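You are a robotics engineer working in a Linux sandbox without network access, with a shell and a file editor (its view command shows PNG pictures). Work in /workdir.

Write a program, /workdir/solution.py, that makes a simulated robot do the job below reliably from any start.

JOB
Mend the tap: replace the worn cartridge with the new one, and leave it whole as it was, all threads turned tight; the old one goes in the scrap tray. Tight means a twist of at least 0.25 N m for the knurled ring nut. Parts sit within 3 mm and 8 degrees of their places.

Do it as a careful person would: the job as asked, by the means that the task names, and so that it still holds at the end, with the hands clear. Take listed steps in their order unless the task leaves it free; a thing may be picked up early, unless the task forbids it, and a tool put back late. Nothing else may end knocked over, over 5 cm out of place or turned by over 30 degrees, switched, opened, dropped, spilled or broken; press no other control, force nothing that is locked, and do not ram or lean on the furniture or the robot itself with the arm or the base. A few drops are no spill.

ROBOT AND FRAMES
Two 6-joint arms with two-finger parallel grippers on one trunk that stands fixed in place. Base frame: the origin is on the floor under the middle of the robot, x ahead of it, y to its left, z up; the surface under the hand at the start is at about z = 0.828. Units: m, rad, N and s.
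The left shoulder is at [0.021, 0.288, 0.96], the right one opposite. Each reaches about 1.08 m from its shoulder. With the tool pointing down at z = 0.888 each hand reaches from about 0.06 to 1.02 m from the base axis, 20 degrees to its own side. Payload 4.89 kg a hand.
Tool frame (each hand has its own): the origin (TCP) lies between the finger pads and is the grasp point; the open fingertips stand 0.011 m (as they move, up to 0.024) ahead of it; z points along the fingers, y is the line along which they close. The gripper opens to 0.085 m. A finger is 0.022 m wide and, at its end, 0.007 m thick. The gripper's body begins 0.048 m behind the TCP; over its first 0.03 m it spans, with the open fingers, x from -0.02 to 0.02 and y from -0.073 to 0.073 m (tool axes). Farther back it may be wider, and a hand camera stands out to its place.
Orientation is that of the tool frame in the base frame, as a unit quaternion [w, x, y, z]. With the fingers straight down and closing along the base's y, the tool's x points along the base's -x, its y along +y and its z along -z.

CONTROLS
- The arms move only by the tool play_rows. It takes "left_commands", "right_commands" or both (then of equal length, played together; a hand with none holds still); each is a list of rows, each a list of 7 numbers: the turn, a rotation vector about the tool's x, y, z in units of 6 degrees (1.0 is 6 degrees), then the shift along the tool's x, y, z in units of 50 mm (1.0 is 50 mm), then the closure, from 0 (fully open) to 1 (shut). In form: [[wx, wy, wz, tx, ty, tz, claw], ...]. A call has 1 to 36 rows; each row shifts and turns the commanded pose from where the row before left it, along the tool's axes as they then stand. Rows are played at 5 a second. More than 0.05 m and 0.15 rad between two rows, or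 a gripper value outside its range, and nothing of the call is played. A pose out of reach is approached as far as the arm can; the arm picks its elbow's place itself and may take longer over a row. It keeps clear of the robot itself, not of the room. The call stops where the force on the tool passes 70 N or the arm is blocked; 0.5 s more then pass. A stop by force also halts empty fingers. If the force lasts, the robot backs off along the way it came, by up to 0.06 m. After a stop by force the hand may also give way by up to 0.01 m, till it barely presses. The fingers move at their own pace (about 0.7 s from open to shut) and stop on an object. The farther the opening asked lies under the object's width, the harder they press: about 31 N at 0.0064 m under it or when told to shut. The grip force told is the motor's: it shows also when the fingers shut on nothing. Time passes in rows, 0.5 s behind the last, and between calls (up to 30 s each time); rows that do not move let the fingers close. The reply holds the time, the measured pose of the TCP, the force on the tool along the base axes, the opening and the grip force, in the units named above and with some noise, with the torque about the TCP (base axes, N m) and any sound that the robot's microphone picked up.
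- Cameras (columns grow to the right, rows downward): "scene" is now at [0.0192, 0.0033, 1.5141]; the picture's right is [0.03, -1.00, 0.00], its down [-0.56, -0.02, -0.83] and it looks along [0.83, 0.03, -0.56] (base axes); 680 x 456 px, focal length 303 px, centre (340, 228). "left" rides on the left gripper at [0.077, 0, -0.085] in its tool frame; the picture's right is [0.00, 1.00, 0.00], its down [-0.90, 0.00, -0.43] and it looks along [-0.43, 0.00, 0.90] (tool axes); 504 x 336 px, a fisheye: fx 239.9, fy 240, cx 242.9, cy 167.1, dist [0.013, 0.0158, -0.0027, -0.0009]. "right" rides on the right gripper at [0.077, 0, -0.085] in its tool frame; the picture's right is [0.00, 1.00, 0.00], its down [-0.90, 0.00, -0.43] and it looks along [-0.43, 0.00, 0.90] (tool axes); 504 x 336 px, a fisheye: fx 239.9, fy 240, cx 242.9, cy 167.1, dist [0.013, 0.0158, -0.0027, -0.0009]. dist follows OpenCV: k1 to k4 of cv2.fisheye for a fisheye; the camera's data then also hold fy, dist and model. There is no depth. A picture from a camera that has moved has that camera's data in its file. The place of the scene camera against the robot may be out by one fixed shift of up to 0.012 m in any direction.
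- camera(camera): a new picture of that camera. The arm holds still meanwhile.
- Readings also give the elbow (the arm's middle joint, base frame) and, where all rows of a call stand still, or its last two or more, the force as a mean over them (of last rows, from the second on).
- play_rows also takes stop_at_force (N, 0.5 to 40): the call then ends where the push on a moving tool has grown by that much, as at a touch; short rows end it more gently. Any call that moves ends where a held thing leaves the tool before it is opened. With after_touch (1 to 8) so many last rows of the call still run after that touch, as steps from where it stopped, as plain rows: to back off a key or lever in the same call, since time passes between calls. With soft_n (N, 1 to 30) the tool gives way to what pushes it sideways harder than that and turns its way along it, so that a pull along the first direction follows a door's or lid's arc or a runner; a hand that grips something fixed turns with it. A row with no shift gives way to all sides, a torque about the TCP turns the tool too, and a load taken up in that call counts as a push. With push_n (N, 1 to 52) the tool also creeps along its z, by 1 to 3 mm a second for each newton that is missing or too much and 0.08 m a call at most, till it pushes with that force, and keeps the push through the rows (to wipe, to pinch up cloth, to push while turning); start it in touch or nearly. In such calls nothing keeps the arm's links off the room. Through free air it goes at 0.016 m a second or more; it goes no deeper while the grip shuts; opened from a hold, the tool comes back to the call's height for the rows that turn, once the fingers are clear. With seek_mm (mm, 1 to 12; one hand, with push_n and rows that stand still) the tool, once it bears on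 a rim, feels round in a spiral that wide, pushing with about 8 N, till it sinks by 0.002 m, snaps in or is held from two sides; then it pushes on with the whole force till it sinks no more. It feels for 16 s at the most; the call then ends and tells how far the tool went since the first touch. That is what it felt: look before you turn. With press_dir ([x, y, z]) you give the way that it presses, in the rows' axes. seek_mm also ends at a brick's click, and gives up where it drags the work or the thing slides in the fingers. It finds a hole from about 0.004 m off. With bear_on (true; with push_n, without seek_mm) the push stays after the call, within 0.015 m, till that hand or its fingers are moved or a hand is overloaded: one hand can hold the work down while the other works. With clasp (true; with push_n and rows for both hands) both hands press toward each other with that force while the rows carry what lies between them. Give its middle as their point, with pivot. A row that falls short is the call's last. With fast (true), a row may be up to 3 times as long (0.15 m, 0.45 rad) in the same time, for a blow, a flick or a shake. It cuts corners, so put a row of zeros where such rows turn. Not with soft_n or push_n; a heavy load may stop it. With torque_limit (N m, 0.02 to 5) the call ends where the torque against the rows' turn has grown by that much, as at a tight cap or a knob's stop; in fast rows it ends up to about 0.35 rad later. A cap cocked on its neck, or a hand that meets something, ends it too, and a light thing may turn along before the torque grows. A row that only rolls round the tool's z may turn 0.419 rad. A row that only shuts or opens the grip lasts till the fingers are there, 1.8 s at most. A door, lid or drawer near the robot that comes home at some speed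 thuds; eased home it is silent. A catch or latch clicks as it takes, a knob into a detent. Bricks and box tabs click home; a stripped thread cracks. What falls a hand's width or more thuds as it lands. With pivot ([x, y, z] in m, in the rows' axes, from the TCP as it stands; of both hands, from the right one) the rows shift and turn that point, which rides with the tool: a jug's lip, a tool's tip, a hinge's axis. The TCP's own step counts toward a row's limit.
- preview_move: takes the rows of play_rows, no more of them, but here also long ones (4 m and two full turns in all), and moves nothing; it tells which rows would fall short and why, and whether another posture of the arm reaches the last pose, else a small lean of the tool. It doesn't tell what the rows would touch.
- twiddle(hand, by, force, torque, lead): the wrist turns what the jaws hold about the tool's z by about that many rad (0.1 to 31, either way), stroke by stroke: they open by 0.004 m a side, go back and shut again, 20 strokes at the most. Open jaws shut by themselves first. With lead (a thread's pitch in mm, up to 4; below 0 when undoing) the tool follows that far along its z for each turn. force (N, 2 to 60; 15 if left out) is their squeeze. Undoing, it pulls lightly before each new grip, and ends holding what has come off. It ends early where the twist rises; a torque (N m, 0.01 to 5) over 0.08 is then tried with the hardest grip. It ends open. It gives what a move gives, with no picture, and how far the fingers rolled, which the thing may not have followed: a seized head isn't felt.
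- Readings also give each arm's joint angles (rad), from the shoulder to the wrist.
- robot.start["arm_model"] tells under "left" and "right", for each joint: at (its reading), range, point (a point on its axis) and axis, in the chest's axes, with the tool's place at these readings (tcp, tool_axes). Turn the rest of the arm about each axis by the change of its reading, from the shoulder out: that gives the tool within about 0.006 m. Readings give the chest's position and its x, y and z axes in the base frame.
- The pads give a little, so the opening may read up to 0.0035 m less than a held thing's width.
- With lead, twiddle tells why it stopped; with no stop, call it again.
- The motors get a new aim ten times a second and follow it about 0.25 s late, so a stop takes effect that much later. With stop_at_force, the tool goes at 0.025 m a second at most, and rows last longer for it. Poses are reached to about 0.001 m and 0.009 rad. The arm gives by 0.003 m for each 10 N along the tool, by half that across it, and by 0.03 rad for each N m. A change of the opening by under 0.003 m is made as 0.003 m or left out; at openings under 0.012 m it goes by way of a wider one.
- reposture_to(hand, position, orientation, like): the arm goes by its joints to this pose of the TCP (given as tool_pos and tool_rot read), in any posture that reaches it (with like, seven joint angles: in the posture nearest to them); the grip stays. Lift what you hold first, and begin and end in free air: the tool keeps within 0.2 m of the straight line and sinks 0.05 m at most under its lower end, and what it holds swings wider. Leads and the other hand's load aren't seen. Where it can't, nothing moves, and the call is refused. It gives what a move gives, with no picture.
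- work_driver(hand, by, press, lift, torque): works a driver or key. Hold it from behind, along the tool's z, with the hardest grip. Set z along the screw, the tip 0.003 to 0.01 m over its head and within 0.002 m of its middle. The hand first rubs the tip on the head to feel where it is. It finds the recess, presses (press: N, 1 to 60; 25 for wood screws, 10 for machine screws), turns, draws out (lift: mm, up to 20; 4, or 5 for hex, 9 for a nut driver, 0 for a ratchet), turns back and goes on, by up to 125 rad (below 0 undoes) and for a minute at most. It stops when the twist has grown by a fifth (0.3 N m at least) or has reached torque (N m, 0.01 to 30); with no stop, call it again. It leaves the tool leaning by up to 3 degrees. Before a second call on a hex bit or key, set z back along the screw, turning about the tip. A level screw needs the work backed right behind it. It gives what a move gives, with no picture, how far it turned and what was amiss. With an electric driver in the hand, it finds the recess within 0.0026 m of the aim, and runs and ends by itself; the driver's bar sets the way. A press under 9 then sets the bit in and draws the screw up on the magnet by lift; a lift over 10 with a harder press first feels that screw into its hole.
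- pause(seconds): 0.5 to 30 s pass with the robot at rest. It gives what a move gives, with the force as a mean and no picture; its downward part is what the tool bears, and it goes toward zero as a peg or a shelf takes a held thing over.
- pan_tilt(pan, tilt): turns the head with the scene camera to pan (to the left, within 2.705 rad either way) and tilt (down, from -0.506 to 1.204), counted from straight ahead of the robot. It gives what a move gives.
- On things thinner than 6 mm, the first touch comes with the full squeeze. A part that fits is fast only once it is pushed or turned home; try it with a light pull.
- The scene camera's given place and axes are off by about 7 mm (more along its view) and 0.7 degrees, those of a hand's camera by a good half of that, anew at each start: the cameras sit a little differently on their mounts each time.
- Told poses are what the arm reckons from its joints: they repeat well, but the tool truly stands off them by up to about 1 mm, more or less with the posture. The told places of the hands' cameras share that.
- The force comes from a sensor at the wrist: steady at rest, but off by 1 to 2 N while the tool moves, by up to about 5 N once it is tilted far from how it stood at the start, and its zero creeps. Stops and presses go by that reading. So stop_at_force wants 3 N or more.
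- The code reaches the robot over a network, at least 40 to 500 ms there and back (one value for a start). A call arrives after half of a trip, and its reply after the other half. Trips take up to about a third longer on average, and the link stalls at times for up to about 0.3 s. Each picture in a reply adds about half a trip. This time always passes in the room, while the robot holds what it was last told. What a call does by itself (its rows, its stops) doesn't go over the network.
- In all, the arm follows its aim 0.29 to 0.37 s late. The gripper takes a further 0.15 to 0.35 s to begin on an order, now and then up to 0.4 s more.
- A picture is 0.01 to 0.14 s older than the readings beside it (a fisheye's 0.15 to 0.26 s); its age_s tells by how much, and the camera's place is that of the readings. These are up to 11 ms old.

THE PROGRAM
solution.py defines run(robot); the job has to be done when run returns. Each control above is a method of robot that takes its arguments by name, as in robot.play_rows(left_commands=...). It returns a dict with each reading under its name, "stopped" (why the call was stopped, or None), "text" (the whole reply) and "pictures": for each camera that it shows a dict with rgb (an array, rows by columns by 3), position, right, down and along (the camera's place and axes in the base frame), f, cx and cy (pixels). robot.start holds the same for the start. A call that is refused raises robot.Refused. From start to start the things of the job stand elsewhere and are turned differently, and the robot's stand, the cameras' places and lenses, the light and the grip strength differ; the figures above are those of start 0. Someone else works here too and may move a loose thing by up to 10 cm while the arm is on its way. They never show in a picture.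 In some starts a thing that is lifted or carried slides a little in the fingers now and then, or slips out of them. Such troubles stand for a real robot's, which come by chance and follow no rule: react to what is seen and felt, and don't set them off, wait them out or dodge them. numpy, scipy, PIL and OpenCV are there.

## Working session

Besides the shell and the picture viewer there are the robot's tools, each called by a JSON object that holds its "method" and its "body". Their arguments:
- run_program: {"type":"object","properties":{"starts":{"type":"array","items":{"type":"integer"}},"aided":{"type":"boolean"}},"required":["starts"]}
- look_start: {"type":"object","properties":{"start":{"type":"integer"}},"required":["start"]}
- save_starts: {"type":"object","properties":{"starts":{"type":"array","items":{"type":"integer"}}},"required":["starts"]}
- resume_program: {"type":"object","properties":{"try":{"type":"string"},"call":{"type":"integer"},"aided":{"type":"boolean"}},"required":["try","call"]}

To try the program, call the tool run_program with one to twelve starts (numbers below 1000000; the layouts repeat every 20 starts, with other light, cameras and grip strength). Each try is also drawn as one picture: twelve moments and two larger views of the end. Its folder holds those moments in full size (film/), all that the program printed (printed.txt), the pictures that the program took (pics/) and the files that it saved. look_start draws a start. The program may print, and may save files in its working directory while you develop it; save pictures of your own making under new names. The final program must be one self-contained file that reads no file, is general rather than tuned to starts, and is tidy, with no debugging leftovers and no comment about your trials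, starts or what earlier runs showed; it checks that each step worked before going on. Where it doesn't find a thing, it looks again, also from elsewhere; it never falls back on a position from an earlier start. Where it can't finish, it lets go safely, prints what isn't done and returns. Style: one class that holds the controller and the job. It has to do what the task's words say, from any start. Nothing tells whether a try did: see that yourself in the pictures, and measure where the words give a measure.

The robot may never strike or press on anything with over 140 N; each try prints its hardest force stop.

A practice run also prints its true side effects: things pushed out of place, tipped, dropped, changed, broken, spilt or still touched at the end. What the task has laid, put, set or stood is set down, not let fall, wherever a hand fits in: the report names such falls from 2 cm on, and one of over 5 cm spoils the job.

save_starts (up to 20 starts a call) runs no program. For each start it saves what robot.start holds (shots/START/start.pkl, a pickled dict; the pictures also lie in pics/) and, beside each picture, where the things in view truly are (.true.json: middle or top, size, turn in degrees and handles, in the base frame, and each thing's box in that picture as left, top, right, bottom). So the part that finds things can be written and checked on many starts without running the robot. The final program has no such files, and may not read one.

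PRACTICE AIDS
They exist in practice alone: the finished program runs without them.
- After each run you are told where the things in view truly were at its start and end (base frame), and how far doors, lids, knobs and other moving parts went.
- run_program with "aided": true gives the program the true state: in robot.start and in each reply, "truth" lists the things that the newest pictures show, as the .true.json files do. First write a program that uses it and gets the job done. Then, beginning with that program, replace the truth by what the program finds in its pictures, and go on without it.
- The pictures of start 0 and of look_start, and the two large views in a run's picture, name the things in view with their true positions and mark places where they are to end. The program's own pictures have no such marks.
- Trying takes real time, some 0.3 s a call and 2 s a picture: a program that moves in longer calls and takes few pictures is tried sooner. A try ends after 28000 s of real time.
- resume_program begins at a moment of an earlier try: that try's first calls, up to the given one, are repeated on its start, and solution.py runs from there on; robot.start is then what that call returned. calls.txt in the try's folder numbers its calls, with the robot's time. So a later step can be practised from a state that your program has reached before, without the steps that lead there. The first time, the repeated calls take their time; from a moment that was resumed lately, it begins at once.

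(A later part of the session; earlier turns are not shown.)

```bash
cd /workdir; sed -n 255,560p src/50_job.py
```

```text
    def bodies(self, name):
        if name != "tap":
            return [(SHAPES[name], np.eye(4))]
        return [(SHAPES["tap"], np.eye(4)), (SHAPES["socket"], pose(0.12 * UP)),
                *[(SHAPES[part], pose(PARTS[part].seat * UP)) for part in self.stack]]

    def tap_bodies(self):
        return placed(make_group(self.bodies("tap"), self.places["tap"], 0))

    def seat(self, name):
        return self.places["tap"] @ pose(PARTS[name].seat * UP)

    def place_of(self, name):
        risen = THREAD_PITCH * np.clip(THREAD_TURNS - self.engaged / TURN, 0, THREAD_TURNS) * (name == "nut")
        return shifted(self.seat(name), risen * UP) if name in self.stack else self.places[name]

    def standing(self, but):
        """The parts that are known to stand by themselves, but for one."""
        return [name for name in PARTS if name in self.places and name not in self.strayed and name != but]

    def floor_under(self, where, margin=0.0):
        """The tray or stand that is under a pose by this margin, if any, and the point under it on what is there."""
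        for name in (name for name in FLOORS if name in self.places):
            local, base = carry(inverse(self.places[name]), where[:3, 3])[:2], SHAPES[name][0]
            if np.all((local > base.low[:2] + margin) & (local < base.high[:2] - margin)):
                return name, np.r_[where[:2, 3], BENCH + FLOORS[name]]
        return None, np.r_[where[:2, 3], BENCH]

    def look(self, hand):
        """A view from the hand's camera. How the hand holds its load is measured anew in it."""
        self.wait(hand)
        picture = self.robot.camera(camera=hand.side)["pictures"][hand.side]
        view = make_view(picture, np.eye(4) if hand.mount is None else hand.mount,
                         [(gripper(self.width(hand)), self.tool(hand))])
        view.tool = self.tool(hand)
        if hand.holds:
            self.measure_grip(hand, view)
            view.blockers.append((SHAPES[hand.holds], self.tool(hand) @ hand.grip))
        return view

    def measure_grip(self, hand, view):
        """Fit the held part to the view; it may have sunk between the pads, and the lever may have swung there."""
        tool, shape = self.tool(hand), SHAPES[hand.holds]
        held, pinch, slides = tool @ hand.grip, tool @ pose((0, 0, 0.015)), np.outer(np.arange(-2, 10) * -0.0015, UP)
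        trials = [(0.1, held)]
        for swing in (0, -0.1, 0.1) if hand.holds == "lever" else (0,):
            where = pinch @ pose(turn=(0, swing, 0)) @ inverse(pinch) @ held
            trials.append((0, shifted(where, slides[match(view, [(shape, where)], slides, 1.2).argmax()])))
        results = []
        for bonus, where in trials:
            freedom = np.kron(np.eye(2), tool[:3, :3])
            freedom[:3, 3:] = np.cross(tool[:3, :3].T, where[:3, 3] - pinch[:3, 3]).T
            group = make_group(self.bodies(hand.holds), where, 0)
            group.freedom = freedom * IN_FINGERS
            if not PARTS[hand.holds].keyed:
                group.freedom[3:] -= np.outer(where[:3, 2], where[:3, 2] @ group.freedom[3:])
            fit([view], [group])
            results.append((match(view, placed(group))[0] + bonus, group.pose))
        score, where = max(results, key=first)
        if score > SEEN:
            hand.grip = inverse(tool) @ where

    def measure(self, view, name, freedom=ON_BENCH, radius=0.012):
        """Fit a thing to the view where it is thought to be, or else near by. Tells whether it is there."""
        keyed = name not in PARTS or bool(PARTS[name].keyed)
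        bodies, freedom = self.bodies(name), freedom * [1, 1, 1, 1, 1, keyed]
        score, where = search(view, bodies, self.places[name], 0.1 * keyed, radius, freedom)
        if score < CLEAR:
            further, there = search(view, bodies, self.places[name], 0.6 * keyed, 0.11, freedom)
            if further > score + 0.1 and all(distance(there, self.places[part]) > 0.03 for part in self.standing(name)):
                score, where = further, there
        if name == "new cartridge" and score > 0.7 * SEEN:
            where = self.turn_to_lug(view, where)
            score = match(view, [(SHAPES[name], where)])[0]
        if score > SEEN:
            self.places[name] = where
        return score > SEEN

    def turn_to_lug(self, view, where):
        """The cartridge's pose turned to where its red lug shows, or turned well on where none shows."""
        shape = SHAPES["new cartridge"]
        turns = [where @ upright((0, 0, 0), angle) for angle in np.arange(90) * TURN / 90]
        spots = np.array([carry(turned, shape[-1].cloud) for turned in turns])
        red = read(feature_map(view, "red", 0.7), project(view, spots)).mean(1)
        if red.max() < 0.2:
            return turns[35]
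        group = make_group([(shape, np.eye(4))], turns[red.argmax()], ON_BENCH)
        fit([view], [group])
        return group.pose

    def spot(self, view, name, around, radius):
        """Search a view for the tap, a tray or the new cartridge. Tells whether it is there."""
        height = BENCH + FLOORS["parts tray"] * (name in PARTS)
        span = np.pi if name == "tap" else np.pi / 2 * (name in FLOORS)
        score, where = search(view, self.bodies(name), pose((*around[:2, 3], height)), span, radius, ROUGHLY)
        if score > 0.85 * SEEN:
            self.places[name] = shifted(where, (height - where[2, 3]) * UP)
        return score > 0.85 * SEEN

    def scan(self, hand, name):
        """Look for a thing that stands, from above where it was last known and then from further and further off."""
        around = self.places.get(name, WORKPLACE)
        for shift in sorted(grid(0.6, 0.2), key=np.linalg.norm):
            middle = shifted(around, shift)
            if abs(middle[0, 3] - WORKPLACE[0, 3]) < 0.25 and abs(middle[1, 3]) < 0.6:
                self.travel(hand, self.over(hand, middle, OVERVIEW + 0.04, 0.5 * self.setbacks))
                if self.spot(self.look(hand), name, middle, 0.15):
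                    return
        raise RuntimeError(f"the {name} is not to be seen")

    def leads(self, hand, name):
        """Points to look for a strayed part at: under its last place, where the bench has changed, and on the tap."""
        last, top = pose(middle_of(name, self.places[name])), middle_of(name, self.seat(name))
        yield top if distance(last, pose(top)) < 0.025 else self.floor_under(last)[1] + 0.015 * UP
        known = [carry(self.seat(part), HULLS[part]) for part in PARTS]
        spots = self.places["tap"][:3, 3] + lattice((-0.3, -0.5, 0.02), (0.3, 0.5, 0.02), 0.008)
        for earlier in hand.views:
            self.set_opening(hand, FULL_OPENING)
            self.travel(hand, earlier.tool)
            view = self.look(hand)
            there = [carry(self.places[part], HULLS[part]) for part in self.standing(name)]
            amounts = read(changes(view, earlier, known + there), project(view, spots)[None])[0] * in_sight(view, spots)
            for _ in range(3):
                point = spots[amounts.argmax()]
                if amounts.max() > 0.15:
                    yield point
                amounts[np.linalg.norm(spots - point, axis=1) < 0.05] = 0
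        yield top

    def find(self, hand, name):
        """Find a part that has fallen or been moved, and note how it stands or lies."""
        tried, best, where = [], SEEN, None
        for point in self.leads(hand, name):
            if all(np.linalg.norm(point - other) > 0.02 for other in tried):
                tried.append(point)
                best, where = max((best, where), self.inspect(hand, name, point), key=first)
            if best > 0.85 * CLEAR:
                break
        floor = self.floor_under(require(where, f"the {name} is not to be seen"))[1]
        level = tilt_of(where) < 0.1 and abs(where[2, 3] - floor[2]) < 0.003
        self.places[name] = upright(floor, yaw_of(where)) if level else where
        self.strayed.discard(name)

    def inspect(self, hand, name, point):
        """Look at a point from three sides. Returns the best match of the part near it, and its pose."""
        self.set_opening(hand, FULL_OPENING)
        views, obstacles = [], self.obstacles(name)
        for side in (-2.1, 0, 2.1):
            tools = [tool_down(point, side + turn + 0.5 * self.setbacks, 0.3) @ pose((0, 0, -back))
                     for back in (0.1, 0.14, 0.2) for turn in ANY_TURN[:3]]
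            tool = self.choose(hand, tools, FULL_OPENING, obstacles, 0.025)
            if tool is not None:
                self.travel(hand, tool)
                views.append(self.look(hand))
                views[-1].blockers += self.tap_bodies()
                views[-1].blockers += [(SHAPES[part], self.places[part]) for part in self.standing(name)]
        if len(views) < 2:
            return 0, None
        on_tap, results = point[2] > BENCH + 0.09, [(0, pose(point))]
        for radius in (0.018,) if on_tap else (0.042, 0.024):
            floor = self.seat(name)[:3, 3] if on_tap else self.floor_under(pose(point))[1]
            shifts = lattice((-radius, -radius, 0), (radius, radius, 0.054 if on_tap else 0.018), 0.006)
            found = locate(views, SHAPES[name], postures(name, floor, on_tap), shifts)
            point = middle_of(name, max(found, key=first)[1])
            results += [(score, where) for score, where in found if not self.sunk(name, where)]
        return max(results, key=first)

    def sunk(self, name, where):
        """Whether a part at this pose would reach into the floor under it."""
        points = carry(where, HULLS[name])
        lowest = points[points[:, 2].argmin()]
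        return lowest[2] < self.floor_under(pose(lowest))[1][2] - 0.003

    def approach(self, hand, name, hover, **options):
        """Go to hover() and measure the thing from there, until it is seen where it was expected."""
        for _ in range(6):
            if name not in self.places:
                self.scan(hand, name)
            expected = self.places[name]
            self.travel(hand, hover())
            view = self.look(hand)
            if self.measure(view, name, **options):
                if distance(expected, self.places[name]) < 0.008 and angle_between(expected, self.places[name]) < 0.25:
                    return view
            elif name in PARTS:
                break
            else:
                self.scan(hand, name)
        if name in PARTS:
            self.strayed.add(name)
        raise RuntimeError(f"the {name} is not where it was")

    def calibrate(self, hand, tray):
        """Find how the hand's camera sits on its mount, from views of the tap and a tray from all sides."""
        def view_of(name, height):
            return self.approach(hand, name, lambda: self.over(hand, self.places[name], height),
                                 freedom=ROUGHLY, radius=0.05)

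        views = [view_of("tap", OVERVIEW)]
        middle = self.wrist_middle(hand)
        for yaw, pitch in [(middle - 2.4, 0), (middle - 0.8, 0), (0, 0.45), (middle + 0.8, 0), (middle + 2.4, 0)]:
            self.travel(hand, self.over(hand, self.places["tap"], TRAVEL + 0.015, yaw, pitch))
            views.append(self.look(hand))
        views.append(view_of(tray, TRAVEL + 0.04))
        groups = [make_group(self.bodies(name), shifted(self.places[name], (BENCH - self.places[name][2, 3]) * UP),
                             ON_BENCH) for name in ("tap", tray)]
        for _ in range(2):
            fit(views, groups, MOUNT, reaches=(12, 10, 8, 6, 4, 3, 2, 2, 1.5))
        self.places["tap"], self.places[tray] = (group.pose for group in groups)
        if min(match(view, self.tap_bodies())[0] for view in views[:-1]) < SEEN:
            raise RuntimeError("the views of the tap do not agree")
        hand.mount, hand.views = inverse(views[0].told) @ views[0].pose, [views[-1], *views[:-1]]

    def survey(self):
        scene = make_view(self.robot.camera(camera="scene")["pictures"]["scene"], np.eye(4))
        for name in FLOORS:
            self.spot(scene, name, WORKPLACE, 0.42)
        self.calibrate(self.right, "scrap tray")
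        self.calibrate(self.left, "parts tray")
        if not self.spot(self.left.views[0], "new cartridge", self.places["parts tray"], 0.17):
            self.scan(self.left, "new cartridge")

    # ------------------------------------------------------------------------------------------ picking and placing

    def obstacles(self, but):
        things = [name for name in FLOORS if name in self.places] + self.standing(but)
        return cKDTree(np.vstack([carry(self.places[name] @ within, part.samples[::3, 0])
                                  for name in things for shape, within in self.bodies(name) for part in shape]))

    def choose(self, hand, tools, opening, obstacles=None, enough=0.01):
        """The first of these tool poses that is in reach and has enough room, else the one with the most, or None."""
        points, most, best = hand_points(opening), 0.0015, None
        for tool in tools:
            room = 1 if obstacles is None else min(
                obstacles.query(carry(tool, points) + rise * UP, distance_upper_bound=enough)[0].min()
                for rise in (0, 0.03, 0.06))
            if (room > most and carry(tool, points)[:, 2].min() > self.floor_under(tool)[1][2] + 0.002
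                    and all(self.joints(hand, shifted(tool, rise * UP)) is not None for rise in (0, 0.04))):
                most, best = room, tool
                if room > enough:
                    break
        return best

    def berth(self, hand, name, grip, width, stance):
        """The tool pose, if any, at which a part held like this is set down in its tray, far from the other parts."""
        tray, rated = PARTS[name].tray, []
        others = cKDTree(np.vstack([[9, 9], *[carry(self.places[part], HULLS[part])[:, :2]
                                              for part in self.standing(name)]]))
        for turn in ANY_TURN:
            where = grounded(name, upright((0, 0, 0), turn) @ stance, FLOORS[tray] * UP)
            own = carry(where, HULLS[name][::5])
            lowest = carry(where @ inverse(grip), hand_points(width))[:, 2].min()
            where = shifted(where, np.clip(FLOORS[tray] + 0.003 - lowest, 0, 0.008) * UP)
            free = np.maximum(SHAPES[tray][0].high - own.max(0) - 0.02, 0) * [1, 1, 0]
            for shift in lattice(-free, free - [0, 0.02, 0], 0.02) if tray == "parts tray" else np.zeros((1, 3)):
                room = min(others.query(carry(self.places[tray], own + shift)[:, :2])[0].min(), 0.12)
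                tool = self.places[tray] @ shifted(where, shift) @ inverse(grip)
                awkward = (angle_between(self.places[tray] @ where, self.places["tap"]) if name == "lever"
                           else angle_between(tool, self.tool(hand)))
                leans_from_robot = tool[0, 2] > 0.7 * np.linalg.norm(tool[:2, 2]) - 0.1
                if room > 0.012 and leans_from_robot:
                    rated.append((room - 0.01 * awkward, tool))
        tools = [tool for _, tool in sorted(rated, key=first, reverse=True)]
        return self.choose(hand, tools, width + SPARE, self.obstacles(name))

    def upright_grip(self, hand, name):
        """The tool pose at which to grip a part that stands."""
        part, where = PARTS[name], self.place_of(name)
        turns = part.keyed or np.add(ANY_TURN, 0.9 * self.setbacks)
        if name == "worn cartridge":
            outward = np.arctan2(*(where[:2, 3] - hand.model["point"][0][:2])[::-1])
            tools = [tool_down(carry(where, 0.046 * UP), outward + turn, 0.25) @ pose((0, 0, -0.0195)) for turn in turns]
        else:
            heading = 0 if part.keyed else -yaw_of(where)
            tools = [where @ tool_down((part.grip + rise) * UP, heading + turn) for rise in (0, 0.005) for turn in turns]
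        if part.keyed:
            tools = [tool for tool in tools if self.joints(hand, self.seat(name) @ inverse(where) @ tool) is not None]
        tool = self.choose(hand, tools, part.width + SPARE, None if name in self.stack else self.obstacles(name), 0.004)
        return require(tool, f"the {name} cannot be gripped where it stands")

    def lying_grip(self, hand, name):
        """How to grip a part that lies: the tool's pose, the part's pose in it, and the opening.

        Where there is room for it, the grip is one from which the part can go on to the other hand or the scrap tray.
        """
        where, plans = self.places[name], []
        rounds = ([upright((0, 0, 0), turn + 0.9 * self.setbacks)[:3, 0] for turn in ANY_TURN] if tilt_of(where) > 2.2
                  else [unit(np.cross(where[:3, 2], UP))])
        rounds = [unit(closing - where[:3, 2] * (closing @ where[:3, 2])) for closing in rounds]
        for rank, (point, width, across) in enumerate(PARTS[name].pinches):
            closings = rounds if across is None else [where[:3, :3] @ across]
            for closing, side, lean, aside in product(closings, (1, -1), np.arange(-3, 4) * 0.26, (0, -0.006, 0.006)):
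                tool = (tool_across(carry(where, np.array(point)), side * closing) @ pose(turn=(0, lean, 0))
                        @ pose((0, 0, 0.008 - finger_reach(width))))
                if tool[2, 2] < -0.7:
                    plans.append((0.5 * rank + 100 * abs(aside) + np.arccos(-tool[2, 2] * 0.999),
                                  tool @ pose((0, aside, 0)), inverse(tool) @ where, width))
        obstacles, fallback = self.obstacles(name), None
        for _, tool, grip, width in sorted(plans, key=first):
            if self.choose(hand, [tool], width + SPARE, obstacles) is not None:
                fallback = fallback or (tool, grip, width)
                if (self.berth(hand, name, grip, width, where) if name == "worn cartridge"
                        else self.meeting(name, grip, width)) is not None:
                    return tool, grip, width
        return require(fallback, f"the {name} cannot be gripped where it lies")
```

```bash
cd /workdir; cat mk.sh dev/wrap.py dev/sum.sh dev/events.py; ls runs/025_start32 | head -30; sed -n 135,165p runs/025_start32/log.txt | cut -c1-260
```

```text
#!/bin/bash
# mk.sh final | mk.sh [extra dev files]
cd /workdir
if [ "$1" = final ]; then cat src/*.py > solution.py; else cat src/*.py dev/wrap.py "$@" > solution.py; fi
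python -m py_compile solution.py && wc -l solution.py


# ==== dev wrapper (never in the final file)
import json, pickle, time as _time, traceback, functools
cv2.setNumThreads(1)
np.set_printoptions(precision=1, suppress=True, linewidth=200)
_log = open('log.txt', 'w'); _tr = open('truth.jsonl', 'w')
_S = SimpleNamespace(job=None, known={}, t=0, n=0, depth=0, pic=0)
_TN={'tap':'spare mixer tap','lever':'tap lever','dome':'cover dome','nut':'knurled ring nut','new cartridge':'new cartridge','worn cartridge':'worn cartridge','parts tray':'tap parts tray','scrap tray':'scrap tray'}
_OFF={'tap':(-.031,.0675),'lever':(-.0325,.0175),'dome':(0,.0155),'nut':(0,.008),'new cartridge':(-.0015,.036),'worn cartridge':(-.0015,.036),'parts tray':(0,.0065),'scrap tray':(0,.015)}
def LOG(*a): print('%3d t%3.0f' % (_S.n, _S.t), ' ' * _S.depth, *a, file=_log, flush=True)
def _err(name, where):
    t = _S.known.get(_TN[name])
    if not t: return ''
    c = carry(where, np.array([_OFF[name][0], 0, _OFF[name][1]]))
    return 'err %s yaw %.1f tilt %.1f/%d' % ((c - t['centre']) / MM, np.degrees(wrap(yaw_of(where) - np.radians(t['yaw'] + 90))), np.degrees(np.arccos(np.clip(where[2, 2], -1, 1))), t['tilt'])
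class _Proxy:
    def __init__(s, r): s.r = r; s.start = r.start; s.Refused = r.Refused; s.note(r.start)
    def note(s, o):
        _S.t = o.get('time_s', _S.t)
        th = {t['name']: t for t in o.get('truth') or [] if 'tilt' in t}; _S.known.update(th)
        print(json.dumps(dict(n=_S.n, t=o.get('time_s'), L=o.get('left_tool_pos'), Lq=o.get('left_tool_rot'), Lw=o.get('left_gripper_width'), R=o.get('right_tool_pos'), Rq=o.get('right_tool_rot'), Rw=o.get('right_gripper_width'), heard=o.get('heard'), stopped=o.get('stopped'), things={n: t['centre'] + [t['yaw'], t['tilt']] for n, t in th.items()})), file=_tr, flush=True)
    def __getattr__(s, name):
        def call(**kw):
            o = getattr(s.r, name)(**kw); _S.n += 1; s.note(o)
            if name == 'camera':
                j = _S.job; _S.pic += 1
                pickle.dump(dict(pic=o['pictures'][kw['camera']], truth=list(_S.known.values()), read={k: v for k, v in j.readings.items() if k != 'pictures'}, state=_state(j)), open('p%03d.pkl' % _S.n, 'wb'))
            elif name == 'play_rows':
                h = 'left' if 'left_commands' in kw else 'right'; opt = {k: v for k, v in kw.items() if 'commands' not in k}
                rows = np.array(kw[h + '_commands'])
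                if opt or o['stopped'] or o.get('heard') or np.any(rows[:, :6]):
                    LOG('.', h[0], len(rows), *['%s=%s' % (k[:6], v) for k, v in opt.items()], 'at', np.array(o[h + '_tool_pos']) / MM, 'F', np.array(o[h + '_contact_force']), 'Tz', o[h + '_ft_torque'][2], 'w%.1f' % (o[h + '_gripper_width'] / MM), (o['stopped'] or '').split('): ')[-1][:34], o.get('heard') or '')
            return o
        return call
def _state(j):
    return dict(places=dict(j.places), stack=list(j.stack), strayed=set(j.strayed), engaged=j.engaged, setbacks=j.setbacks, hands={h.side: {k: v for k, v in vars(h).items() if k != 'views'} for h in (j.left, j.right)})
def _trace(name, after=None):
    f = getattr(TapRepair, name)
    def g(self, *a, **kw):
        args = [x if isinstance(x, str) else x.side for x in a if isinstance(x, str) or hasattr(x, 'side')]
        if not after: LOG('>', name, *args)
        _S.depth += 1; t = _time.process_time()
        try: r = f(self, *a, **kw)
        except RuntimeError as e:
            if not hasattr(e, 'told'): e.told = 1; LOG('!!', e)
            raise
        finally: _S.depth -= 1
        if after: LOG('=', name, *args, after(self, r, *a), 'cpu%.0f' % (_time.process_time() - t))
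        return r
    setattr(TapRepair, name, g)
_search = search
def search(*a, **kw):
    r = _search(*a, **kw); _S.q = r[0]; return r
for _n in ('survey', 'find', 'scan', 'pick_up', 'put_down', 'unscrew', 'offer', 'scrap', 'check_scrap', 'screw_on', 'press_on', 'lying_grip', 'stand_up', 'note_slip'):
    if hasattr(TapRepair, _n): _trace(_n)
_trace('measure', lambda s, r, v, n, *a: '%s q%.2f %s' % (r, _S.q, _err(n, s.places[n])))
_trace('spot', lambda s, r, v, n, *a: '%s q%.2f %s' % (r, _S.q, (s.places[n][:3, 3] / MM, _err(n, s.places[n])) if r else ''))
_mg = TapRepair.measure_grip
def _mg2(s, h, v):
    _S.prior = _err(h.holds, s.tool(h) @ h.grip); _mg(s, h, v)
TapRepair.measure_grip = _mg2
_trace('measure_grip', lambda s, r, h, v: '%s q%.2f grip %s %s %s PRIOR %s' % (h.holds, match(v, [(SHAPES[h.holds], s.tool(h) @ h.grip)])[0], h.grip[:3, 3] / MM, np.degrees(h.grip[:2, 2]), _err(h.holds, s.tool(h) @ h.grip), _S.prior[4:]))
_trace('calibrate', lambda s, r, h, t: '%s %s %s' % (h.mount[:3, 3] / MM, rotation_vector(h.mount) / MM, _err('tap', s.places['tap'])))
_trace('twist', lambda s, r, h: '%.2f nut yaw %s' % (r, _S.known.get(_TN['nut'], {}).get('yaw')))
_trace('gap', lambda s, r, h: '%.1f' % (r / MM))
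_trace('inspect', lambda s, r, h, n, w: 'at %s q%.2f %s' % (w / MM, r[0], _err(n, r[1]) if r[1] is not None else ''))
_match = match
def match(*a, **kw):
    r = _match(*a, **kw); _S.m = r[0]; return r
_fit = fit
def fit(views, groups, *a, **kw):
    _fit(views, groups, *a, **kw); _S.g = groups[0]
_trace('confirm', lambda s, r, h, n: 'q%.2f dz %.1f %s' % (_S.m, (_S.g.pose[2, 3] - s.seat(n)[2, 3]) / MM, _err(n, _S.g.pose)))
_print = print
_said = []
def print(*a, **kw):
    if 'file' in kw: return _print(*a, **kw)
    LOG('PRINT', *a); _said.append(' '.join(map(str, a)))
def run(robot):
    _S.job = TapRepair(_Proxy(robot))
    try: MAIN(_S.job)
    except Exception:
        LOG(traceback.format_exc()); _print(traceback.format_exc()[-900:])
    _print('t', _S.t, 'calls', _S.n, 'cpu %.0f' % _time.process_time(), 'troubles', len(_said) - 1, _said[-1][:100] if _said else '')
def MAIN(job): job.run()
#!/bin/bash
# sum.sh run [max lines]
grep -E 'INJECT|PRINT|inspect|lying_grip|= lying|Traceback|Error' runs/$1/log.txt | sed 's/Trouble while trying to //; s/  */ /g' | cut -c1-135 | uniq -f3 | head -${2:-30}
import sys,json,numpy as np
from scipy.spatial.transform import Rotation as Rot
np.set_printoptions(precision=1,suppress=True)
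def q2R(q): return Rot.from_quat([q[1],q[2],q[3],q[0]]).as_matrix()
N=['spare mixer tap','new cartridge','worn cartridge','cover dome','tap lever','knurled ring nut','scrap tray','tap parts tray']
for run in sys.argv[1:]:
    print('==',run); prev={}; cur=None; snd=[]
    for k,l in enumerate(open(run+'/truth.jsonl')):
        r=json.loads(l)
        if r['L']: cur=r
        if r.get('heard'): snd.append('%.0f:%s'%(cur['t'],r['heard']))
        for n in N:
            if n not in r['things']: continue
            v=r['things'][n]; p=np.array(v[:3]); rel={}
            for h in 'LR':
                R=q2R(cur[h+'q']); hy=np.degrees(np.arctan2(-R[0,1],R[1,1]))
                rel[h]=(R.T@(p-cur[h])*1000,(v[3]-hy+180)%360-180)
            if n in prev:
                p0,v0,rel0,t0=prev[n]
                still=np.linalg.norm(p-p0)<0.0025 and abs((v[3]-v0[3]+180)%360-180)<3 and abs(v[4]-v0[4])<2
                held=any(np.linalg.norm(rel[h][0]-rel0[h][0])<1.9 and abs((rel[h][1]-rel0[h][1]+180)%360-180)<2.5 for h in 'LR') and abs(v[4]-v0[4])<2
                if not still and not held:
                    h=min('LR',key=lambda h:np.linalg.norm(rel0[h][0]))
                    print('  t %.0f-%.0f'%(t0,cur['t']),n,v0,'->',v,'| in',h,rel0[h][0],round(rel0[h][1]),'->',rel[h][0],round(rel[h][1]),'w',cur[h+'w'])
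            prev[n]=(p,v,rel,cur['t'])
    print('  ',' '.join(snd))
calls.txt
film
film.png
log.txt
p001.pkl
p006.pkl
p009.pkl
p012.pkl
p015.pkl
p018.pkl
p021.pkl
p024.pkl
p027.pkl
p030.pkl
p035.pkl
p038.pkl
p041.pkl
p044.pkl
p047.pkl
p050.pkl
p053.pkl
p056.pkl
p059.pkl
p063.pkl
p074.pkl
p082.pkl
p089.pkl
p099.pkl
p107.pkl
p113.pkl
165 t321  . l 2 stop_a=18 at [558.8 280.1 952.8] F [ 0.7  0.2 -1.5] Tz 0.01 w22.9  
165 t321  > put_down left
166 t323   . l 4 at [ 559.1  280.2 1017.2] F [ 0.6  0.5 -1.7] Tz 0.02 w22.9  
168 t324   = measure_grip left nut q0.19 grip [-0.3 -0.1 37.1] [-0.1  0.2] err [-0.6 -0.8  3.2] yaw -108.1 tilt 0.2/0 PRIOR [-0.6 -0.8  3.2] yaw -108.1 tilt 0.2/0 cpu0
168 t324   = measure parts tray True q0.70 err [ 1.6 -0.1  0.5] yaw -1.0 tilt 0.0/0 cpu0
169 t326   . l 3 at [559.5 280.9 969.9] F [ 0.3  0.8 -1.1] Tz 0.02 w22.9  
170 t328   . l 7 at [560.1 281.1 897.6] F [-2.2  0.9  7.4] Tz 0.04 w22.9  
171 t329   . l 20 stop_a=3.5 at [560.3 281.1 897.7] F [0.1 0.4 1.6] Tz 0.03 w22.9 the force on the tool changed by a 
172 t330   . l 20 stop_a=3.5 at [560.3 281.1 897.7] F [0.6 0.5 0.8] Tz 0.03 w22.9 the force on the tool changed by a 
173 t331   . l 20 stop_a=3.5 at [560.3 281.1 897.7] F [0.8 0.4 0.6] Tz 0.03 w22.9 the force on the tool changed by a 
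173 t331   !! the nut did not touch down in its tray
173 t331  PRINT Trouble while trying to take off the ring nut: the nut did not touch down in its tray
174 t334  . l 2 stop_a=18 at [559.6 280.9 952.4] F [ 0.4  0.8 -2.1] Tz 0.01 w22.9  
174 t334  > put_down left
175 t336   . l 4 at [ 559.   280.8 1018.2] F [ 0.3  0.5 -2.3] Tz 0.03 w22.9  
177 t337   = measure_grip left nut q0.19 grip [-0.3 -0.1 37.1] [-0.1  0.2] err [-0.6 -0.2  3. ] yaw -108.0 tilt 0.2/0 PRIOR [-0.6 -0.2  3. ] yaw -108.0 tilt 0.2/0 cpu0
177 t337   = measure parts tray True q0.68 err [0.4 0.3 0.5] yaw -0.1 tilt 0.0/0 cpu0
178 t339   . l 3 at [559.6 280.6 969.9] F [ 0.2  0.5 -1.3] Tz 0.04 w22.9  
179 t341   . l 7 at [558.1 280.4 897.2] F [-1.4  0.4  7.4] Tz 0.02 w22.9  
180 t342   . l 20 stop_a=3.5 at [558.4 280.3 897.3] F [0.4 0.2 1.6] Tz 0.03 w22.9 the force on the tool changed by a 
181 t343   . l 20 stop_a=3.5 at [558.2 280.4 897.4] F [0.8 0.3 1. ] Tz 0.04 w22.9 the force on the tool changed by a 
182 t344   . l 20 stop_a=3.5 at [558.2 280.4 897.4] F [0.5 0.2 1.1] Tz 0.03 w22.9 the force on the tool changed by a 
182 t344   !! the nut did not touch down in its tray
182 t344  PRINT Trouble while trying to take off the ring nut: the nut did not touch down in its tray
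183 t347  . l 2 stop_a=18 at [558.3 280.7 952.8] F [ 0.3  0.  -1.7] Tz 0.01 w22.9  
183 t347  > put_down left
184 t349   . l 4 at [ 558.4  280.5 1017.5] F [ 0.2  0.1 -1.7] Tz 0.02 w22.9  
186 t350   = measure_grip left nut q0.21 grip [-0.3 -0.1 37.1] [-0.1  0.2] err [-0.2 -0.6  3.4] yaw -107.9 tilt 0.3/0 PRIOR [-0.2 -0.6  3.4] yaw -107.9 tilt 0.3/0 cpu0
186 t350   = measure parts tray True q0.72 err [3.8 0.6 0.5] yaw 0.1 tilt 0.0/0 cpu0
187 t352   . l 3 at [562.1 280.  969.6] F [ 0.6  0.8 -0.9] Tz 0.01 w22.9  
188 t354   . l 7 at [562.4 281.  897.5] F [-0.6  1.3  5.5] Tz 0.02 w22.9  
```

```bash
cd /workdir; grep -n -E '^1(3[5-9]|4|5|6[0-4])' runs/025_start32/log.txt | awk -F: '{$1="";print}' | grep -E '^ ?1[3-6][0-9] ' | cut -c1-230; python dev/events.py runs/025_start32 | tail -12; sed -n 138,148p runs/025_start32/calls.txt | cut -c1-200
```

```text
 136 t274    . l 36 torque=0.7 at [642.5  17.7 979.8] F [-3.2  4.9 -0.4] Tz 0.01 w48.7  
 138 t280    . l 18 at [643.1  16.7 979.8] F [ 0.2 -0.1 -0.6] Tz 0.01 w65.1  
 139 t280    . l 1 at [642.   17.4 979.5] F [ 0.7  0.3 -0.8] Tz 0.03 w65.1  
 141 t284   . l 5 stop_a=8 at [642.2  18.2 992.2] F [-0.1  1.8  1.5] Tz -0.05 w49.3  
 142 t286   . l 5 at [ 641.9   17.1 1038.4] F [ 0.3  0.2 -1.7] Tz 0.03 w22.9  
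 142 t286   > note_slip left
 143 t288    !! the nut slid in the fingers
 143 t288  PRINT Trouble while trying to take off the ring nut  the nut slid in the fingers
 143 t288  > put_down left
 144 t290   . l 1 at [ 641.9   17.3 1052.4] F [-0.1  0.7 -1.5] Tz 0.0 w22.9  
 145 t293   . l 14 at [ 560.4  279.6 1052.2] F [ 0.3  0.3 -1.4] Tz 0.02 w22.9  
 146 t294   . l 2 at [ 559.4  279.8 1017.4] F [ 0.3  0.9 -0.9] Tz 0.02 w22.9  
 148 t295   = measure_grip left nut q0.13 grip [-0.3 -0.1 37.1] [-0.1  0.2] err [-0.5 -0.3  8.6] yaw -109.2 tilt 0.2/1 PRIOR [-0.5 -0.3  8.6] yaw -109.2 tilt 0.2/1 cpu0
 148 t295   = measure parts tray True q0.69 err [ 1.8 -0.2  0.5] yaw -1.1 tilt 0.0/0 cpu0
 149 t297   . l 3 at [559.3 280.7 970. ] F [ 0.4  0.6 -0.9] Tz 0.02 w22.9  
 150 t299   . l 7 at [560.7 280.6 902.2] F [-0.9  1.4 17.9] Tz 0.03 w22.9  
 151 t300   . l 1 at [561.  280.2 898.6] F [-0.5 -0.1 25.7] Tz 0.06 w22.9  
 152 t301   . l 1 at [561.1 280.9 897.1] F [ 0.8  0.2 34.4] Tz 0.02 w22.9  
 153 t302   . l 19 stop_a=3.5 at [562.  280.7 897.4] F [0.6 1.3 3.1] Tz 0.02 w22.9 the force on the tool changed by a 
 154 t304   . l 20 stop_a=3.5 at [561.8 280.7 897.5] F [0.9 0.7 1.1] Tz 0.02 w22.9 the force on the tool changed by a 
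 155 t305   . l 20 stop_a=3.5 at [561.7 280.7 897.5] F [0.6 0.7 0.4] Tz 0.01 w22.9 the force on the tool changed by a 
 155 t305   !! the nut did not touch down in its tray
 155 t305  PRINT Trouble while trying to take off the ring nut  the nut did not touch down in its tray
 156 t308  . l 2 stop_a=18 at [561.3 280.6 952.1] F [ 0.5  0.3 -2. ] Tz 0.01 w22.9  
 156 t308  > put_down left
 157 t309   . l 4 at [ 560.4  280.7 1018.3] F [ 0.1  0.3 -1.9] Tz 0.02 w22.9  
 159 t310   = measure_grip left nut q0.20 grip [-0.3 -0.1 37.1] [-0.1  0.2] err [-0.3 -1.3  3.2] yaw -108.3 tilt 0.2/0 PRIOR [-0.3 -1.3  3.2] yaw -108.3 tilt 0.2/0 cpu0
 159 t310   = measure parts tray True q0.71 err [0.7 0.4 0.5] yaw -0.0 tilt 0.0/0 cpu0
 160 t312   . l 3 at [558.2 281.  969.7] F [ 0.3  0.1 -1.2] Tz 0.02 w22.9  
 161 t314   . l 7 at [559.5 280.2 897.2] F [-1.1  1.4  5.7] Tz 0.02 w22.9  
 162 t316   . l 20 stop_a=3.5 at [559.6 280.3 897.3] F [0.2 0.6 0. ] Tz 0.02 w22.9 the force on the tool changed by a 
 163 t317   . l 20 stop_a=3.5 at [559.6 280.3 897.3] F [0.5 0.4 0.4] Tz 0.02 w22.9 the force on the tool changed by a 
 164 t318   . l 20 stop_a=3.5 at [559.6 280.3 897.3] F [0.3 0.6 0.5] Tz 0.02 w22.9 the force on the tool changed by a 
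 164 t318   !! the nut did not touch down in its tray
 164 t318  PRINT Trouble while trying to take off the ring nut  the nut did not touch down in its tray
== runs/025_start32
  t 284-286 worn cartridge [0.64, 0.017, 0.964, -71.0, 0] -> [0.641, 0.016, 1.004, -71.0, 1] | in L [ 1.5 -2.3 28.2] -47 -> [ 0.4 -1.2 34.4] -48 w 0.0229
  t 284-286 knurled ring nut [0.642, 0.018, 0.965, 36.0, 0] -> [0.643, 0.018, 1.001, 37.0, 1] | in L [ 0.1 -0.5 27.2] 60 -> [-0.6  1.4 37.4] 60 w 0.0229
   117:pop 159:pop
138 279.6 s play_rows
139 280.5 s play_rows
140 282.4 s play_rows
141 284.1 s play_rows
142 285.9 s play_rows
143 288.5 s pause
144 289.6 s play_rows
145 293.2 s play_rows
146 294.3 s play_rows
147 295.4 s play_rows
148 295.6 s camera
```

```bash
cd /workdir; cat src/10_geometry.py src/20_shapes.py
```

```text
"""Replace the cartridge of a mixer tap.

Lever, dome and ring nut are taken off and parked, the worn cartridge goes into the scrap tray, the new one is
put in, and the tap is built up again. Things are found by fitting shape models to the edges and colours in the
pictures. Poses are 4 x 4 matrices in the base frame; units are m, rad and N unless mm is said.
"""
from itertools import product
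from types import SimpleNamespace

import cv2
import numpy as np
from scipy.spatial import cKDTree
from scipy.spatial.transform import Rotation

MM = 0.001
TURN = 2 * np.pi
UP = np.array([0.0, 0.0, 1.0])


# ---------------------------------------------------------------------------------------------- poses

def pose(place=(0, 0, 0), turn=(0, 0, 0)):
    """The pose with this place and this rotation vector."""
    result = np.eye(4)
    result[:3, :3] = Rotation.from_rotvec(turn).as_matrix()
    result[:3, 3] = place
    return result


def upright(place, yaw=0.0):
    return pose(place, yaw * UP)


def shifted(start, by):
    return pose(by) @ start


def spun(where, angle):
    """The pose turned about the vertical through its own place."""
    return upright(where[:3, 3], angle) @ shifted(where, -where[:3, 3])


def carry(by, points):
    return points @ by[:3, :3].T + by[:3, 3]


def inverse(of):
    return np.linalg.inv(of)


def rotation_vector(matrix):
    return Rotation.from_matrix(matrix[:3, :3]).as_rotvec()


def angle_between(a, b):
    return np.linalg.norm(rotation_vector(inverse(a) @ b))


def tilt_of(of):
    return np.arccos(np.clip(of[2, 2], -1, 1))


def yaw_of(of):
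    """The turn about the vertical, told by the y axis, which stays level when a tool is pitched."""
    return np.arctan2(-of[0, 1], of[1, 1])


def tool_down(place, yaw=0.0, pitch=0.0):
    """A tool pose with the fingers down; a pitch leans their tips away from the hand camera's side."""
    return upright(place, yaw) @ pose(turn=(0, np.pi - pitch, 0))


def tool_across(place, closing):
    """A tool pose that closes along this direction, with the fingers as far down as that allows."""
    along = unit(closing * closing[2] - UP)
    return pose(place, rotation_vector(np.c_[np.cross(closing, along), closing, along]))


def wrap(angle, period=TURN):
    return (angle + period / 2) % period - period / 2


def first(entry):
    return entry[0]


def unit(vectors):
    return vectors / (np.linalg.norm(vectors, axis=-1, keepdims=True) + 1e-12)


def distance(a, b):
    """The level distance between two poses."""
    return np.linalg.norm(a[:2, 3] - b[:2, 3])


def lattice(low, high, step):
    """Points that fill a box, at most a step apart."""
    lines = [np.linspace(a, b, int(np.ceil((b - a) / step)) + 1) for a, b in zip(low, high)]
    return np.stack(np.meshgrid(*lines), -1).reshape(-1, 3)


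def grid(radius, step):
    """Level shifts, a step apart, that reach the radius on every side."""
    line = step * np.arange(-np.ceil(radius / step), np.ceil(radius / step) + 1)
    return np.array([[x, y, 0] for x in line for y in line])

# ---------------------------------------------------------------------------------------------- shapes

def bevelled(profile, bevel):
    """The profile with its corners rounded, but for those on the axis."""
    points = []
    for before, corner, after in zip(np.roll(profile, 1, 0), profile, np.roll(profile, -1, 0)):
        back, on = bevel * unit(before - corner), bevel * unit(after - corner)
        points += [corner + back, corner + 0.3 * (back + on), corner + on] if bevel and corner[0] else [corner]
    return np.array(points)


def solid(profile, bevel=0.0, core=(0, 0), at=(0, 0), slope=0.0, paint=None):
    """A profile of (radius, height) points in mm, swept round a rectangle of half sizes `core` that lies at `at`.

    The profile runs anticlockwise. With no core the solid is a turned part; with one it is a rounded block or a
    tray. A slope shears it upward along -x. Its edge samples hold a point, the edge's direction and the normals of
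    the two faces that meet there.
    """
    profile, core, centre = bevelled(np.array(profile), bevel) * MM, np.array(core) * MM, np.array([*at, 0]) * MM
    step = TURN / 48
    angles = (np.arange(48) + 0.5) * step
    arc = np.c_[np.cos(angles), np.sin(angles)]
    outline = [np.c_[np.sign(arc) * core, arc]]
    for axis in (0, 1):
        for along in np.arange(MM - core[axis], core[axis], 2 * MM):
            outline += [np.roll([[along, side * core[1 - axis]], [0, side]], axis, 1).reshape(1, 4) for side in (-1, 1)]
    outline = np.vstack(outline)
    foot, out = np.pad(outline[:, :2], ((0, 0), (0, 1))) + centre, np.pad(outline[:, 2:], ((0, 0), (0, 1)))
    round_about = np.cross(UP, out)
    runs = np.roll(profile, -1, 0) - profile
    samples = []
    for k, (radius, height) in enumerate(profile):
        before, after = unit(runs[k - 1]), unit(runs[k])
        face = after[1] * out - after[0] * UP
        if radius > 0:
            samples.append(np.stack([foot + radius * out + height * UP, round_about,
                                     before[1] * out - before[0] * UP, face], 1))
        length = np.linalg.norm(runs[k])
        for along in np.arange(MM / 2, length, 1.5 * MM) if 2 * radius + runs[k][0] > 0 and after[1] else []:
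            r, z = profile[k] + along * after
            lean = after[1] * round_about * step / 2
            samples.append(np.stack([foot + r * out + z * UP, after[0] * out + after[1] * UP,
                                     face - lean, face + lean], 1)[:48])

    samples = np.concatenate(samples)
    samples[:, :2, 2] -= slope * samples[:, :2, 0]
    samples[:, 2:, 0] += slope * samples[:, 2:, 2]

    cell = MM / 4
    bottom = profile[:, 1].min() - 2 * cell
    cells = np.round((profile - [0, bottom]) / cell).astype(np.int32)
    section = cv2.fillPoly(np.zeros(cells.max(0)[::-1] + 3, np.uint8), [cells], 1)

    def contains(points):
        beyond = np.maximum(np.abs(points[..., :2] - centre[:2]) - core, 0)
        row = np.clip((points[..., 2] + slope * points[..., 0] - bottom) / cell + 0.5, 0, len(section) - 1)
        column = np.minimum(np.hypot(beyond[..., 0], beyond[..., 1]) / cell + 0.5, section.shape[1] - 1)
        return section[row.astype(int), column.astype(int)] > 0

    low, high = samples[:, 0].min(0), samples[:, 0].max(0)
    cloud = np.random.default_rng(0).uniform(low, high, (600, 3))
    return SimpleNamespace(samples=samples, contains=contains, low=low, high=high, paint=paint,
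                           cloud=cloud[contains(cloud)][:40])


def drum(radius, bottom, top, **options):
    return solid([(0, bottom), (radius, bottom), (radius, top), (0, top)], **options)


def block(x, y, z, corner=0.5, **options):
    """A block over these ranges in mm, with its upright edges rounded."""
    return drum(corner, *z, core=(np.ptp(x) / 2 - corner, np.ptp(y) / 2 - corner), at=(np.mean(x), np.mean(y)),
                **options)


def tray(size, height, corner, draft, paint):
    return [solid([(0, 0), (corner - draft, 0), (corner, height), (corner - 1, height), (corner - 4, 4), (0, 4)],
                  core=np.array(size) / 2 - corner, paint=paint)]


def cartridge(body, neck, stem):
    return [drum(17.5, 3, 37.3, bevel=0.4, paint=body), drum(11.8, 37.3, 52.2, bevel=0.5, paint=neck),
            block((-4, 4), (-4, 4), (52.6, 72.3), paint=stem),
            block((-20.5, -17), (-2.4, 2.4), (29.3, 37.3))]


# Each shape stands on z = 0 with its axis along z. The spout, the lever's handle and the lug point along -x.
SHAPES = {
    "tap": [block((-97.4, 46), (-80.2, 80.2), (0, 9.8), paint="grey"),
            block((-40.2, 40.2), (-40.2, 40.2), (10, 27.4), corner=3.8, paint="black"),
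            *[drum(3.9, 27.4, 32.3, at=(x, y)) for x in (-31.3, 31.3) for y in (-31.3, 31.3)],
            drum(31.4, 28, 34.3), drum(28.1, 34, 120.6, bevel=1.2),
            block((-104.6, -20), (-15.9, 15.9), (83, 98.5), corner=4, bevel=1.5)],
    "socket": [solid([(18, 0), (21.2, 0), (21.2, 15.2), (18, 15.2)], paint="brass")],
    "lever": [drum(20.2, 0, 29.5, bevel=2.6),
              block((-85.4, -18), (-8.8, 8.8), (18.5, 24.4), corner=2, bevel=1, slope=0.114),
              drum(2, 28.7, 29.1, at=(-8.2, -4)), drum(2, 28.7, 29.1, at=(-8.2, 4))],
    "dome": [solid([(26, 0.5), (28.5, 0.5), (28.5, 21.5), (27.4, 25.1), (25.3, 28.6), (22.6, 30.9), (18, 31.8),
                    (13.6, 31.8), (13.6, 22), (26, 20)])],
    "nut": [solid([(22, -0.5), (24.6, -0.5), (24.6, 16.5), (12.2, 16.5), (12.2, 12), (22, 12)], bevel=1.2,
                  paint="brass")],
    "new cartridge": cartridge("blue", "grey", "brass"),
    "worn cartridge": cartridge(None, "brass", "green"),
    "parts tray": tray((200, 260), 11.5, 13, 0.3, "grey"),
    "scrap tray": tray((118.5, 138.8), 29.6, 11, 2, "red"),
}
HULLS = {name: np.vstack([part.samples[::5, 0] for part in shape]) for name, shape in SHAPES.items()}

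# Hue (degrees), its tolerance and the least saturation of each paint.
HUES = {"red": (349, 21, 0.45), "brass": (42, 11, 0.35), "green": (72, 35, 0.25), "blue": (226, 20, 0.45)}


def grounded(name, turned, place):
    """The pose in which a thing that is turned like this rests on a floor, with its middle over the place."""
    points = carry(turned, HULLS[name])
    return shifted(turned, place - np.r_[(points.min(0) + points.max(0))[:2] / 2, points[:, 2].min()])


def middle_of(name, where):
    points = carry(where, HULLS[name])
    return (points.min(0) + points.max(0)) / 2


def postures(name, floor, on_axis):
    """Poses that cover the ways in which a part can be turned at a point of a floor or of the tap's axis."""
    turns = [upright((0, 0, 0), yaw * TURN / 24) @ pose(turn=(roll * np.pi / 8, 0, 0))
             for yaw in range(24) for roll in range(-7 if name == "lever" else 0, 9)
             if name == "lever" or yaw == 0 or 0 < roll < 8]
    if on_axis:
        return [shifted(turned, floor) for turned in turns if tilt_of(turned) < 0.5]
    return [grounded(name, turned, floor) for turned in turns]
```

```bash
cd /workdir; for r in 025_start34 025_start39; do echo == $r; grep -n -B6 -A14 'does not come free' runs/$r/log.txt | head -26 | cut -c1-170; done; echo; grep -h -E 'stop_a=20' runs/021_*/log.txt runs/025_*/log.txt | awk '{print}' | grep -E ' t ?(9|10|11)[0-9] ' | cut -c1-150 | head -40
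```

```text
== 025_start34
37- 58 t104   . l 7 at [ 639.7  -51.8 1053.6] F [0.2 1.4 0. ] Tz -0.01 w57.1  
38- 60 t106   = measure tap True q0.71 err [-0.  -0.3  0.5] yaw -0.6 tilt 0.0/0 cpu1
39- 61 t107   . l 1 at [ 639.9  -50.4 1041.8] F [0.  0.4 0.7] Tz 0.0 w57.1  
40- 62 t110   . l 1 stop_a=8 at [ 640.9  -50.3 1006.2] F [0.6 0.7 0.3] Tz 0.0 w57.1  
41- 63 t112   . l 1 at [ 640.9  -50.5 1006.1] F [0.3 0.9 0.6] Tz -0.01 w41.5  pop
42- 64 t113   . l 5 stop_a=20 at [ 641.2  -50.7 1007.4] F [-0.8  0.8  0.2] Tz 0.01 w41.5 the force on the tool changed by a 
43: 65 t115   !! the lever does not come free
44: 65 t115  PRINT Trouble while trying to take off the lever: the lever does not come free
45- 66 t117  . l 1 stop_a=18 at [ 641.3  -50.7 1042.2] F [ 0.6  0.1 -0.5] Tz -0.02 w57.6  
46- 66 t117  > pick_up left lever
47- 68 t119   . l 1 at [ 640.1  -50.9 1051.5] F [-0.4  0.4 -1. ] Tz -0.03 w57.6  
48- 70 t120   = measure tap True q0.68 err [ 0.7 -0.4  0.5] yaw -0.3 tilt 0.0/0 cpu1
49- 71 t122   . l 1 at [ 641.2  -49.7 1039.8] F [0.2 0.4 0.7] Tz -0.01 w57.6  
50- 72 t124   . l 1 stop_a=8 at [ 641.6  -50.7 1005.9] F [-0.2  0.4  0.4] Tz -0.01 w57.6  
51- 73 t125   . l 1 stop_a=8 at [ 641.5  -50.5 1006. ] F [0.1 0.1 0.1] Tz 0.0 w57.6  
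52- 75 t129   . l 5 stop_a=20 at [ 641.6  -50.3 1018.4] F [ 1.2  1.  -1.6] Tz -0.01 w41.5  
53- 76 t130   . l 3 at [ 641.3  -50.1 1039.5] F [ 0.   0.4 -1.3] Tz -0.02 w41.5  
54- 76 t130  > put_down left
55- 77 t131   . l 1 at [ 641.4  -50.8 1051.9] F [ 0.2  0.7 -1.7] Tz -0.01 w41.5  
56- 78 t136   . l 18 at [ 622.2  296.5 1054. ] F [ 0.  -0.3 -1.7] Tz -0.01 w41.5  
57- 79 t137   . l 2 at [ 622.7  296.4 1017.4] F [ 0.4  0.5 -0.8] Tz 0.0 w41.5  
58- 81 t138   = measure_grip left lever q0.64 grip [ 0.2  0.6 24.7] [ 0.1 -0.4] err [ 1.1  0.1 -0.9] yaw -0.2 tilt 0.6/1 PRIOR [ 1.2  0.  -1.3] yaw -0.4 tilt 0.6/1 cpu0
== 025_start39
34- 55 t118   . l 7 at [ 685.1  100.7 1051.9] F [-0.1 -0.3  0.3] Tz 0.01 w57.3  
35- 57 t120   = measure tap True q0.65 err [0.2 0.8 0.5] yaw 0.2 tilt 0.0/0 cpu1
36- 58 t122   . l 1 at [ 682.7  101.  1039.9] F [-0.3 -0.1  0.8] Tz 0.03 w57.3  
37- 59 t125   . l 1 stop_a=8 at [ 683.9  101.8 1006.1] F [-0.1 -0.2  0.4] Tz 0.01 w57.3  
38- 60 t127   . l 1 at [ 683.9  101.2 1006.5] F [ 0.4 -3.3  0.4] Tz 0.0 w41.7  pop
39- 61 t129   . l 5 stop_a=20 at [ 683.9  101.2 1007.9] F [-1.3 -0.8  2.1] Tz 0.01 w41.7 the force on the tool changed by a 
40: 62 t131   !! the lever does not come free
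41: 62 t131  PRINT Trouble while trying to take off the lever: the lever does not come free
42- 63 t134  . l 1 stop_a=18 at [ 683.9  101.8 1041.6] F [-0.1 -0.7 -0.1] Tz -0.03 w58.5  
43- 63 t134  > pick_up left lever
44- 65 t136   . l 1 at [ 683.7  100.7 1051.6] F [ 0.  -0.3 -0.1] Tz 0.0 w58.5  
45- 67 t137   = measure tap True q0.64 err [0.1 1.  0.5] yaw 0.1 tilt 0.0/0 cpu1
46- 68 t140   . l 1 at [ 683.3  101.9 1040.3] F [-0.2 -0.6  0.5] Tz 0.03 w58.5  
47- 69 t142   . l 1 stop_a=8 at [ 683.2  101.2 1005.4] F [ 0.  -0.2  0.2] Tz 0.01 w58.5  
48- 71 t146   . l 5 stop_a=20 at [ 683.2  101.1 1017.8] F [ 0.2 -0.6 -1.2] Tz 0.0 w41.7  
49- 72 t148   . l 3 at [ 682.9  101.3 1040.1] F [-0.1 -0.8 -1.7] Tz -0.01 w41.7  
50- 72 t148  > put_down left
51- 73 t150   . l 1 at [ 683.1  101.3 1051.8] F [-0.3  0.  -1.2] Tz -0.02 w41.7  
52- 74 t154   . l 15 at [ 693.1  400.2 1051.2] F [-0.1 -0.7 -0.5] Tz -0.01 w41.7  
53- 75 t155   . l 2 at [ 691.   400.3 1017.6] F [-0.1 -0.6 -0.4] Tz 0.01 w41.7  
54- 77 t156   = measure_grip left lever q0.60 grip [-0.4  0.3 23.6] [0.1 0.1] err [-0.1  0.4 -0.7] yaw -0.2 tilt 0.4/0 PRIOR [-0.1  0.2 -1.8] yaw -0.3 tilt 0.4/0 cpu0
55- 77 t156   = measure parts tray True q0.66 err [ 1.2 -0.6  0.5] yaw 0.2 tilt 0.0/0 cpu0

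 57 t116   . l 5 stop_a=20 at [671.9 -61.9 983.9] F [-0.1  0.  -0.8] Tz 0.0 w56.4  pop
 58 t110   . l 5 stop_a=20 at [766.2  70.  984.7] F [-0.1 -0.2 -0.4] Tz 0.0 w56.4  pop
 60 t116   . l 5 stop_a=20 at [624.5 121.4 983.8] F [ 0.2  0.2 -0.4] Tz -0.03 w56.0  pop
 61 t119   . l 5 stop_a=20 at [584.2  85.7 984.1] F [-1.3  0.3 -0.4] Tz 0.0 w56.7  pop
 65 t118   . l 5 stop_a=20 at [631.2  -3.5 983.8] F [-0.4 -0.1 -0.4] Tz 0.0 w56.2  pop
 57 t107   . l 5 stop_a=20 at [630.   44.  983.8] F [ 0.1  0.5 -0.9] Tz -0.01 w56.4  pop
 63 t114   . l 5 stop_a=20 at [554.3  30.9 983.5] F [-0.6  0.5 -1.5] Tz -0.01 w56.9  pop
 61 t114   . l 5 stop_a=20 at [608.5 -28.  984.2] F [ 0.   0.4 -0.4] Tz 0.0 w56.4  pop
 60 t115   . l 5 stop_a=20 at [530.8 -70.1 983.8] F [-0.7  0.4 -0.7] Tz 0.0 w56.3  
 68 t119   . l 5 stop_a=20 at [ 642.3   17.7 1018. ] F [ 0.4  0.4 -1.7] Tz 0.01 w41.5  
 67 t118   . l 5 stop_a=20 at [ 556.9  -44.3 1018.2] F [ 0.  -0.4 -1.7] Tz -0.03 w41.6  
 64 t113   . l 5 stop_a=20 at [ 641.2  -50.7 1007.4] F [-0.8  0.8  0.2] Tz 0.01 w41.5 the force on the tool changed by a 
 61 t111   . l 5 stop_a=20 at [ 571.1   29.6 1017.9] F [-0.1 -0.4 -1.6] Tz -0.01 w41.6  
 64 t114   . l 5 stop_a=20 at [ 590.2   25.3 1017. ] F [ 0.   0.3 -1.3] Tz -0.01 w41.5  
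 63 t111   . l 5 stop_a=20 at [ 633.8   -7.5 1017.5] F [ 0.   0.9 -1.5] Tz -0.02 w41.6  
 58 t108   . l 5 stop_a=20 at [ 762.1   38.2 1017.5] F [-0.1  0.3 -1.9] Tz 0.0 w41.6  pop
```

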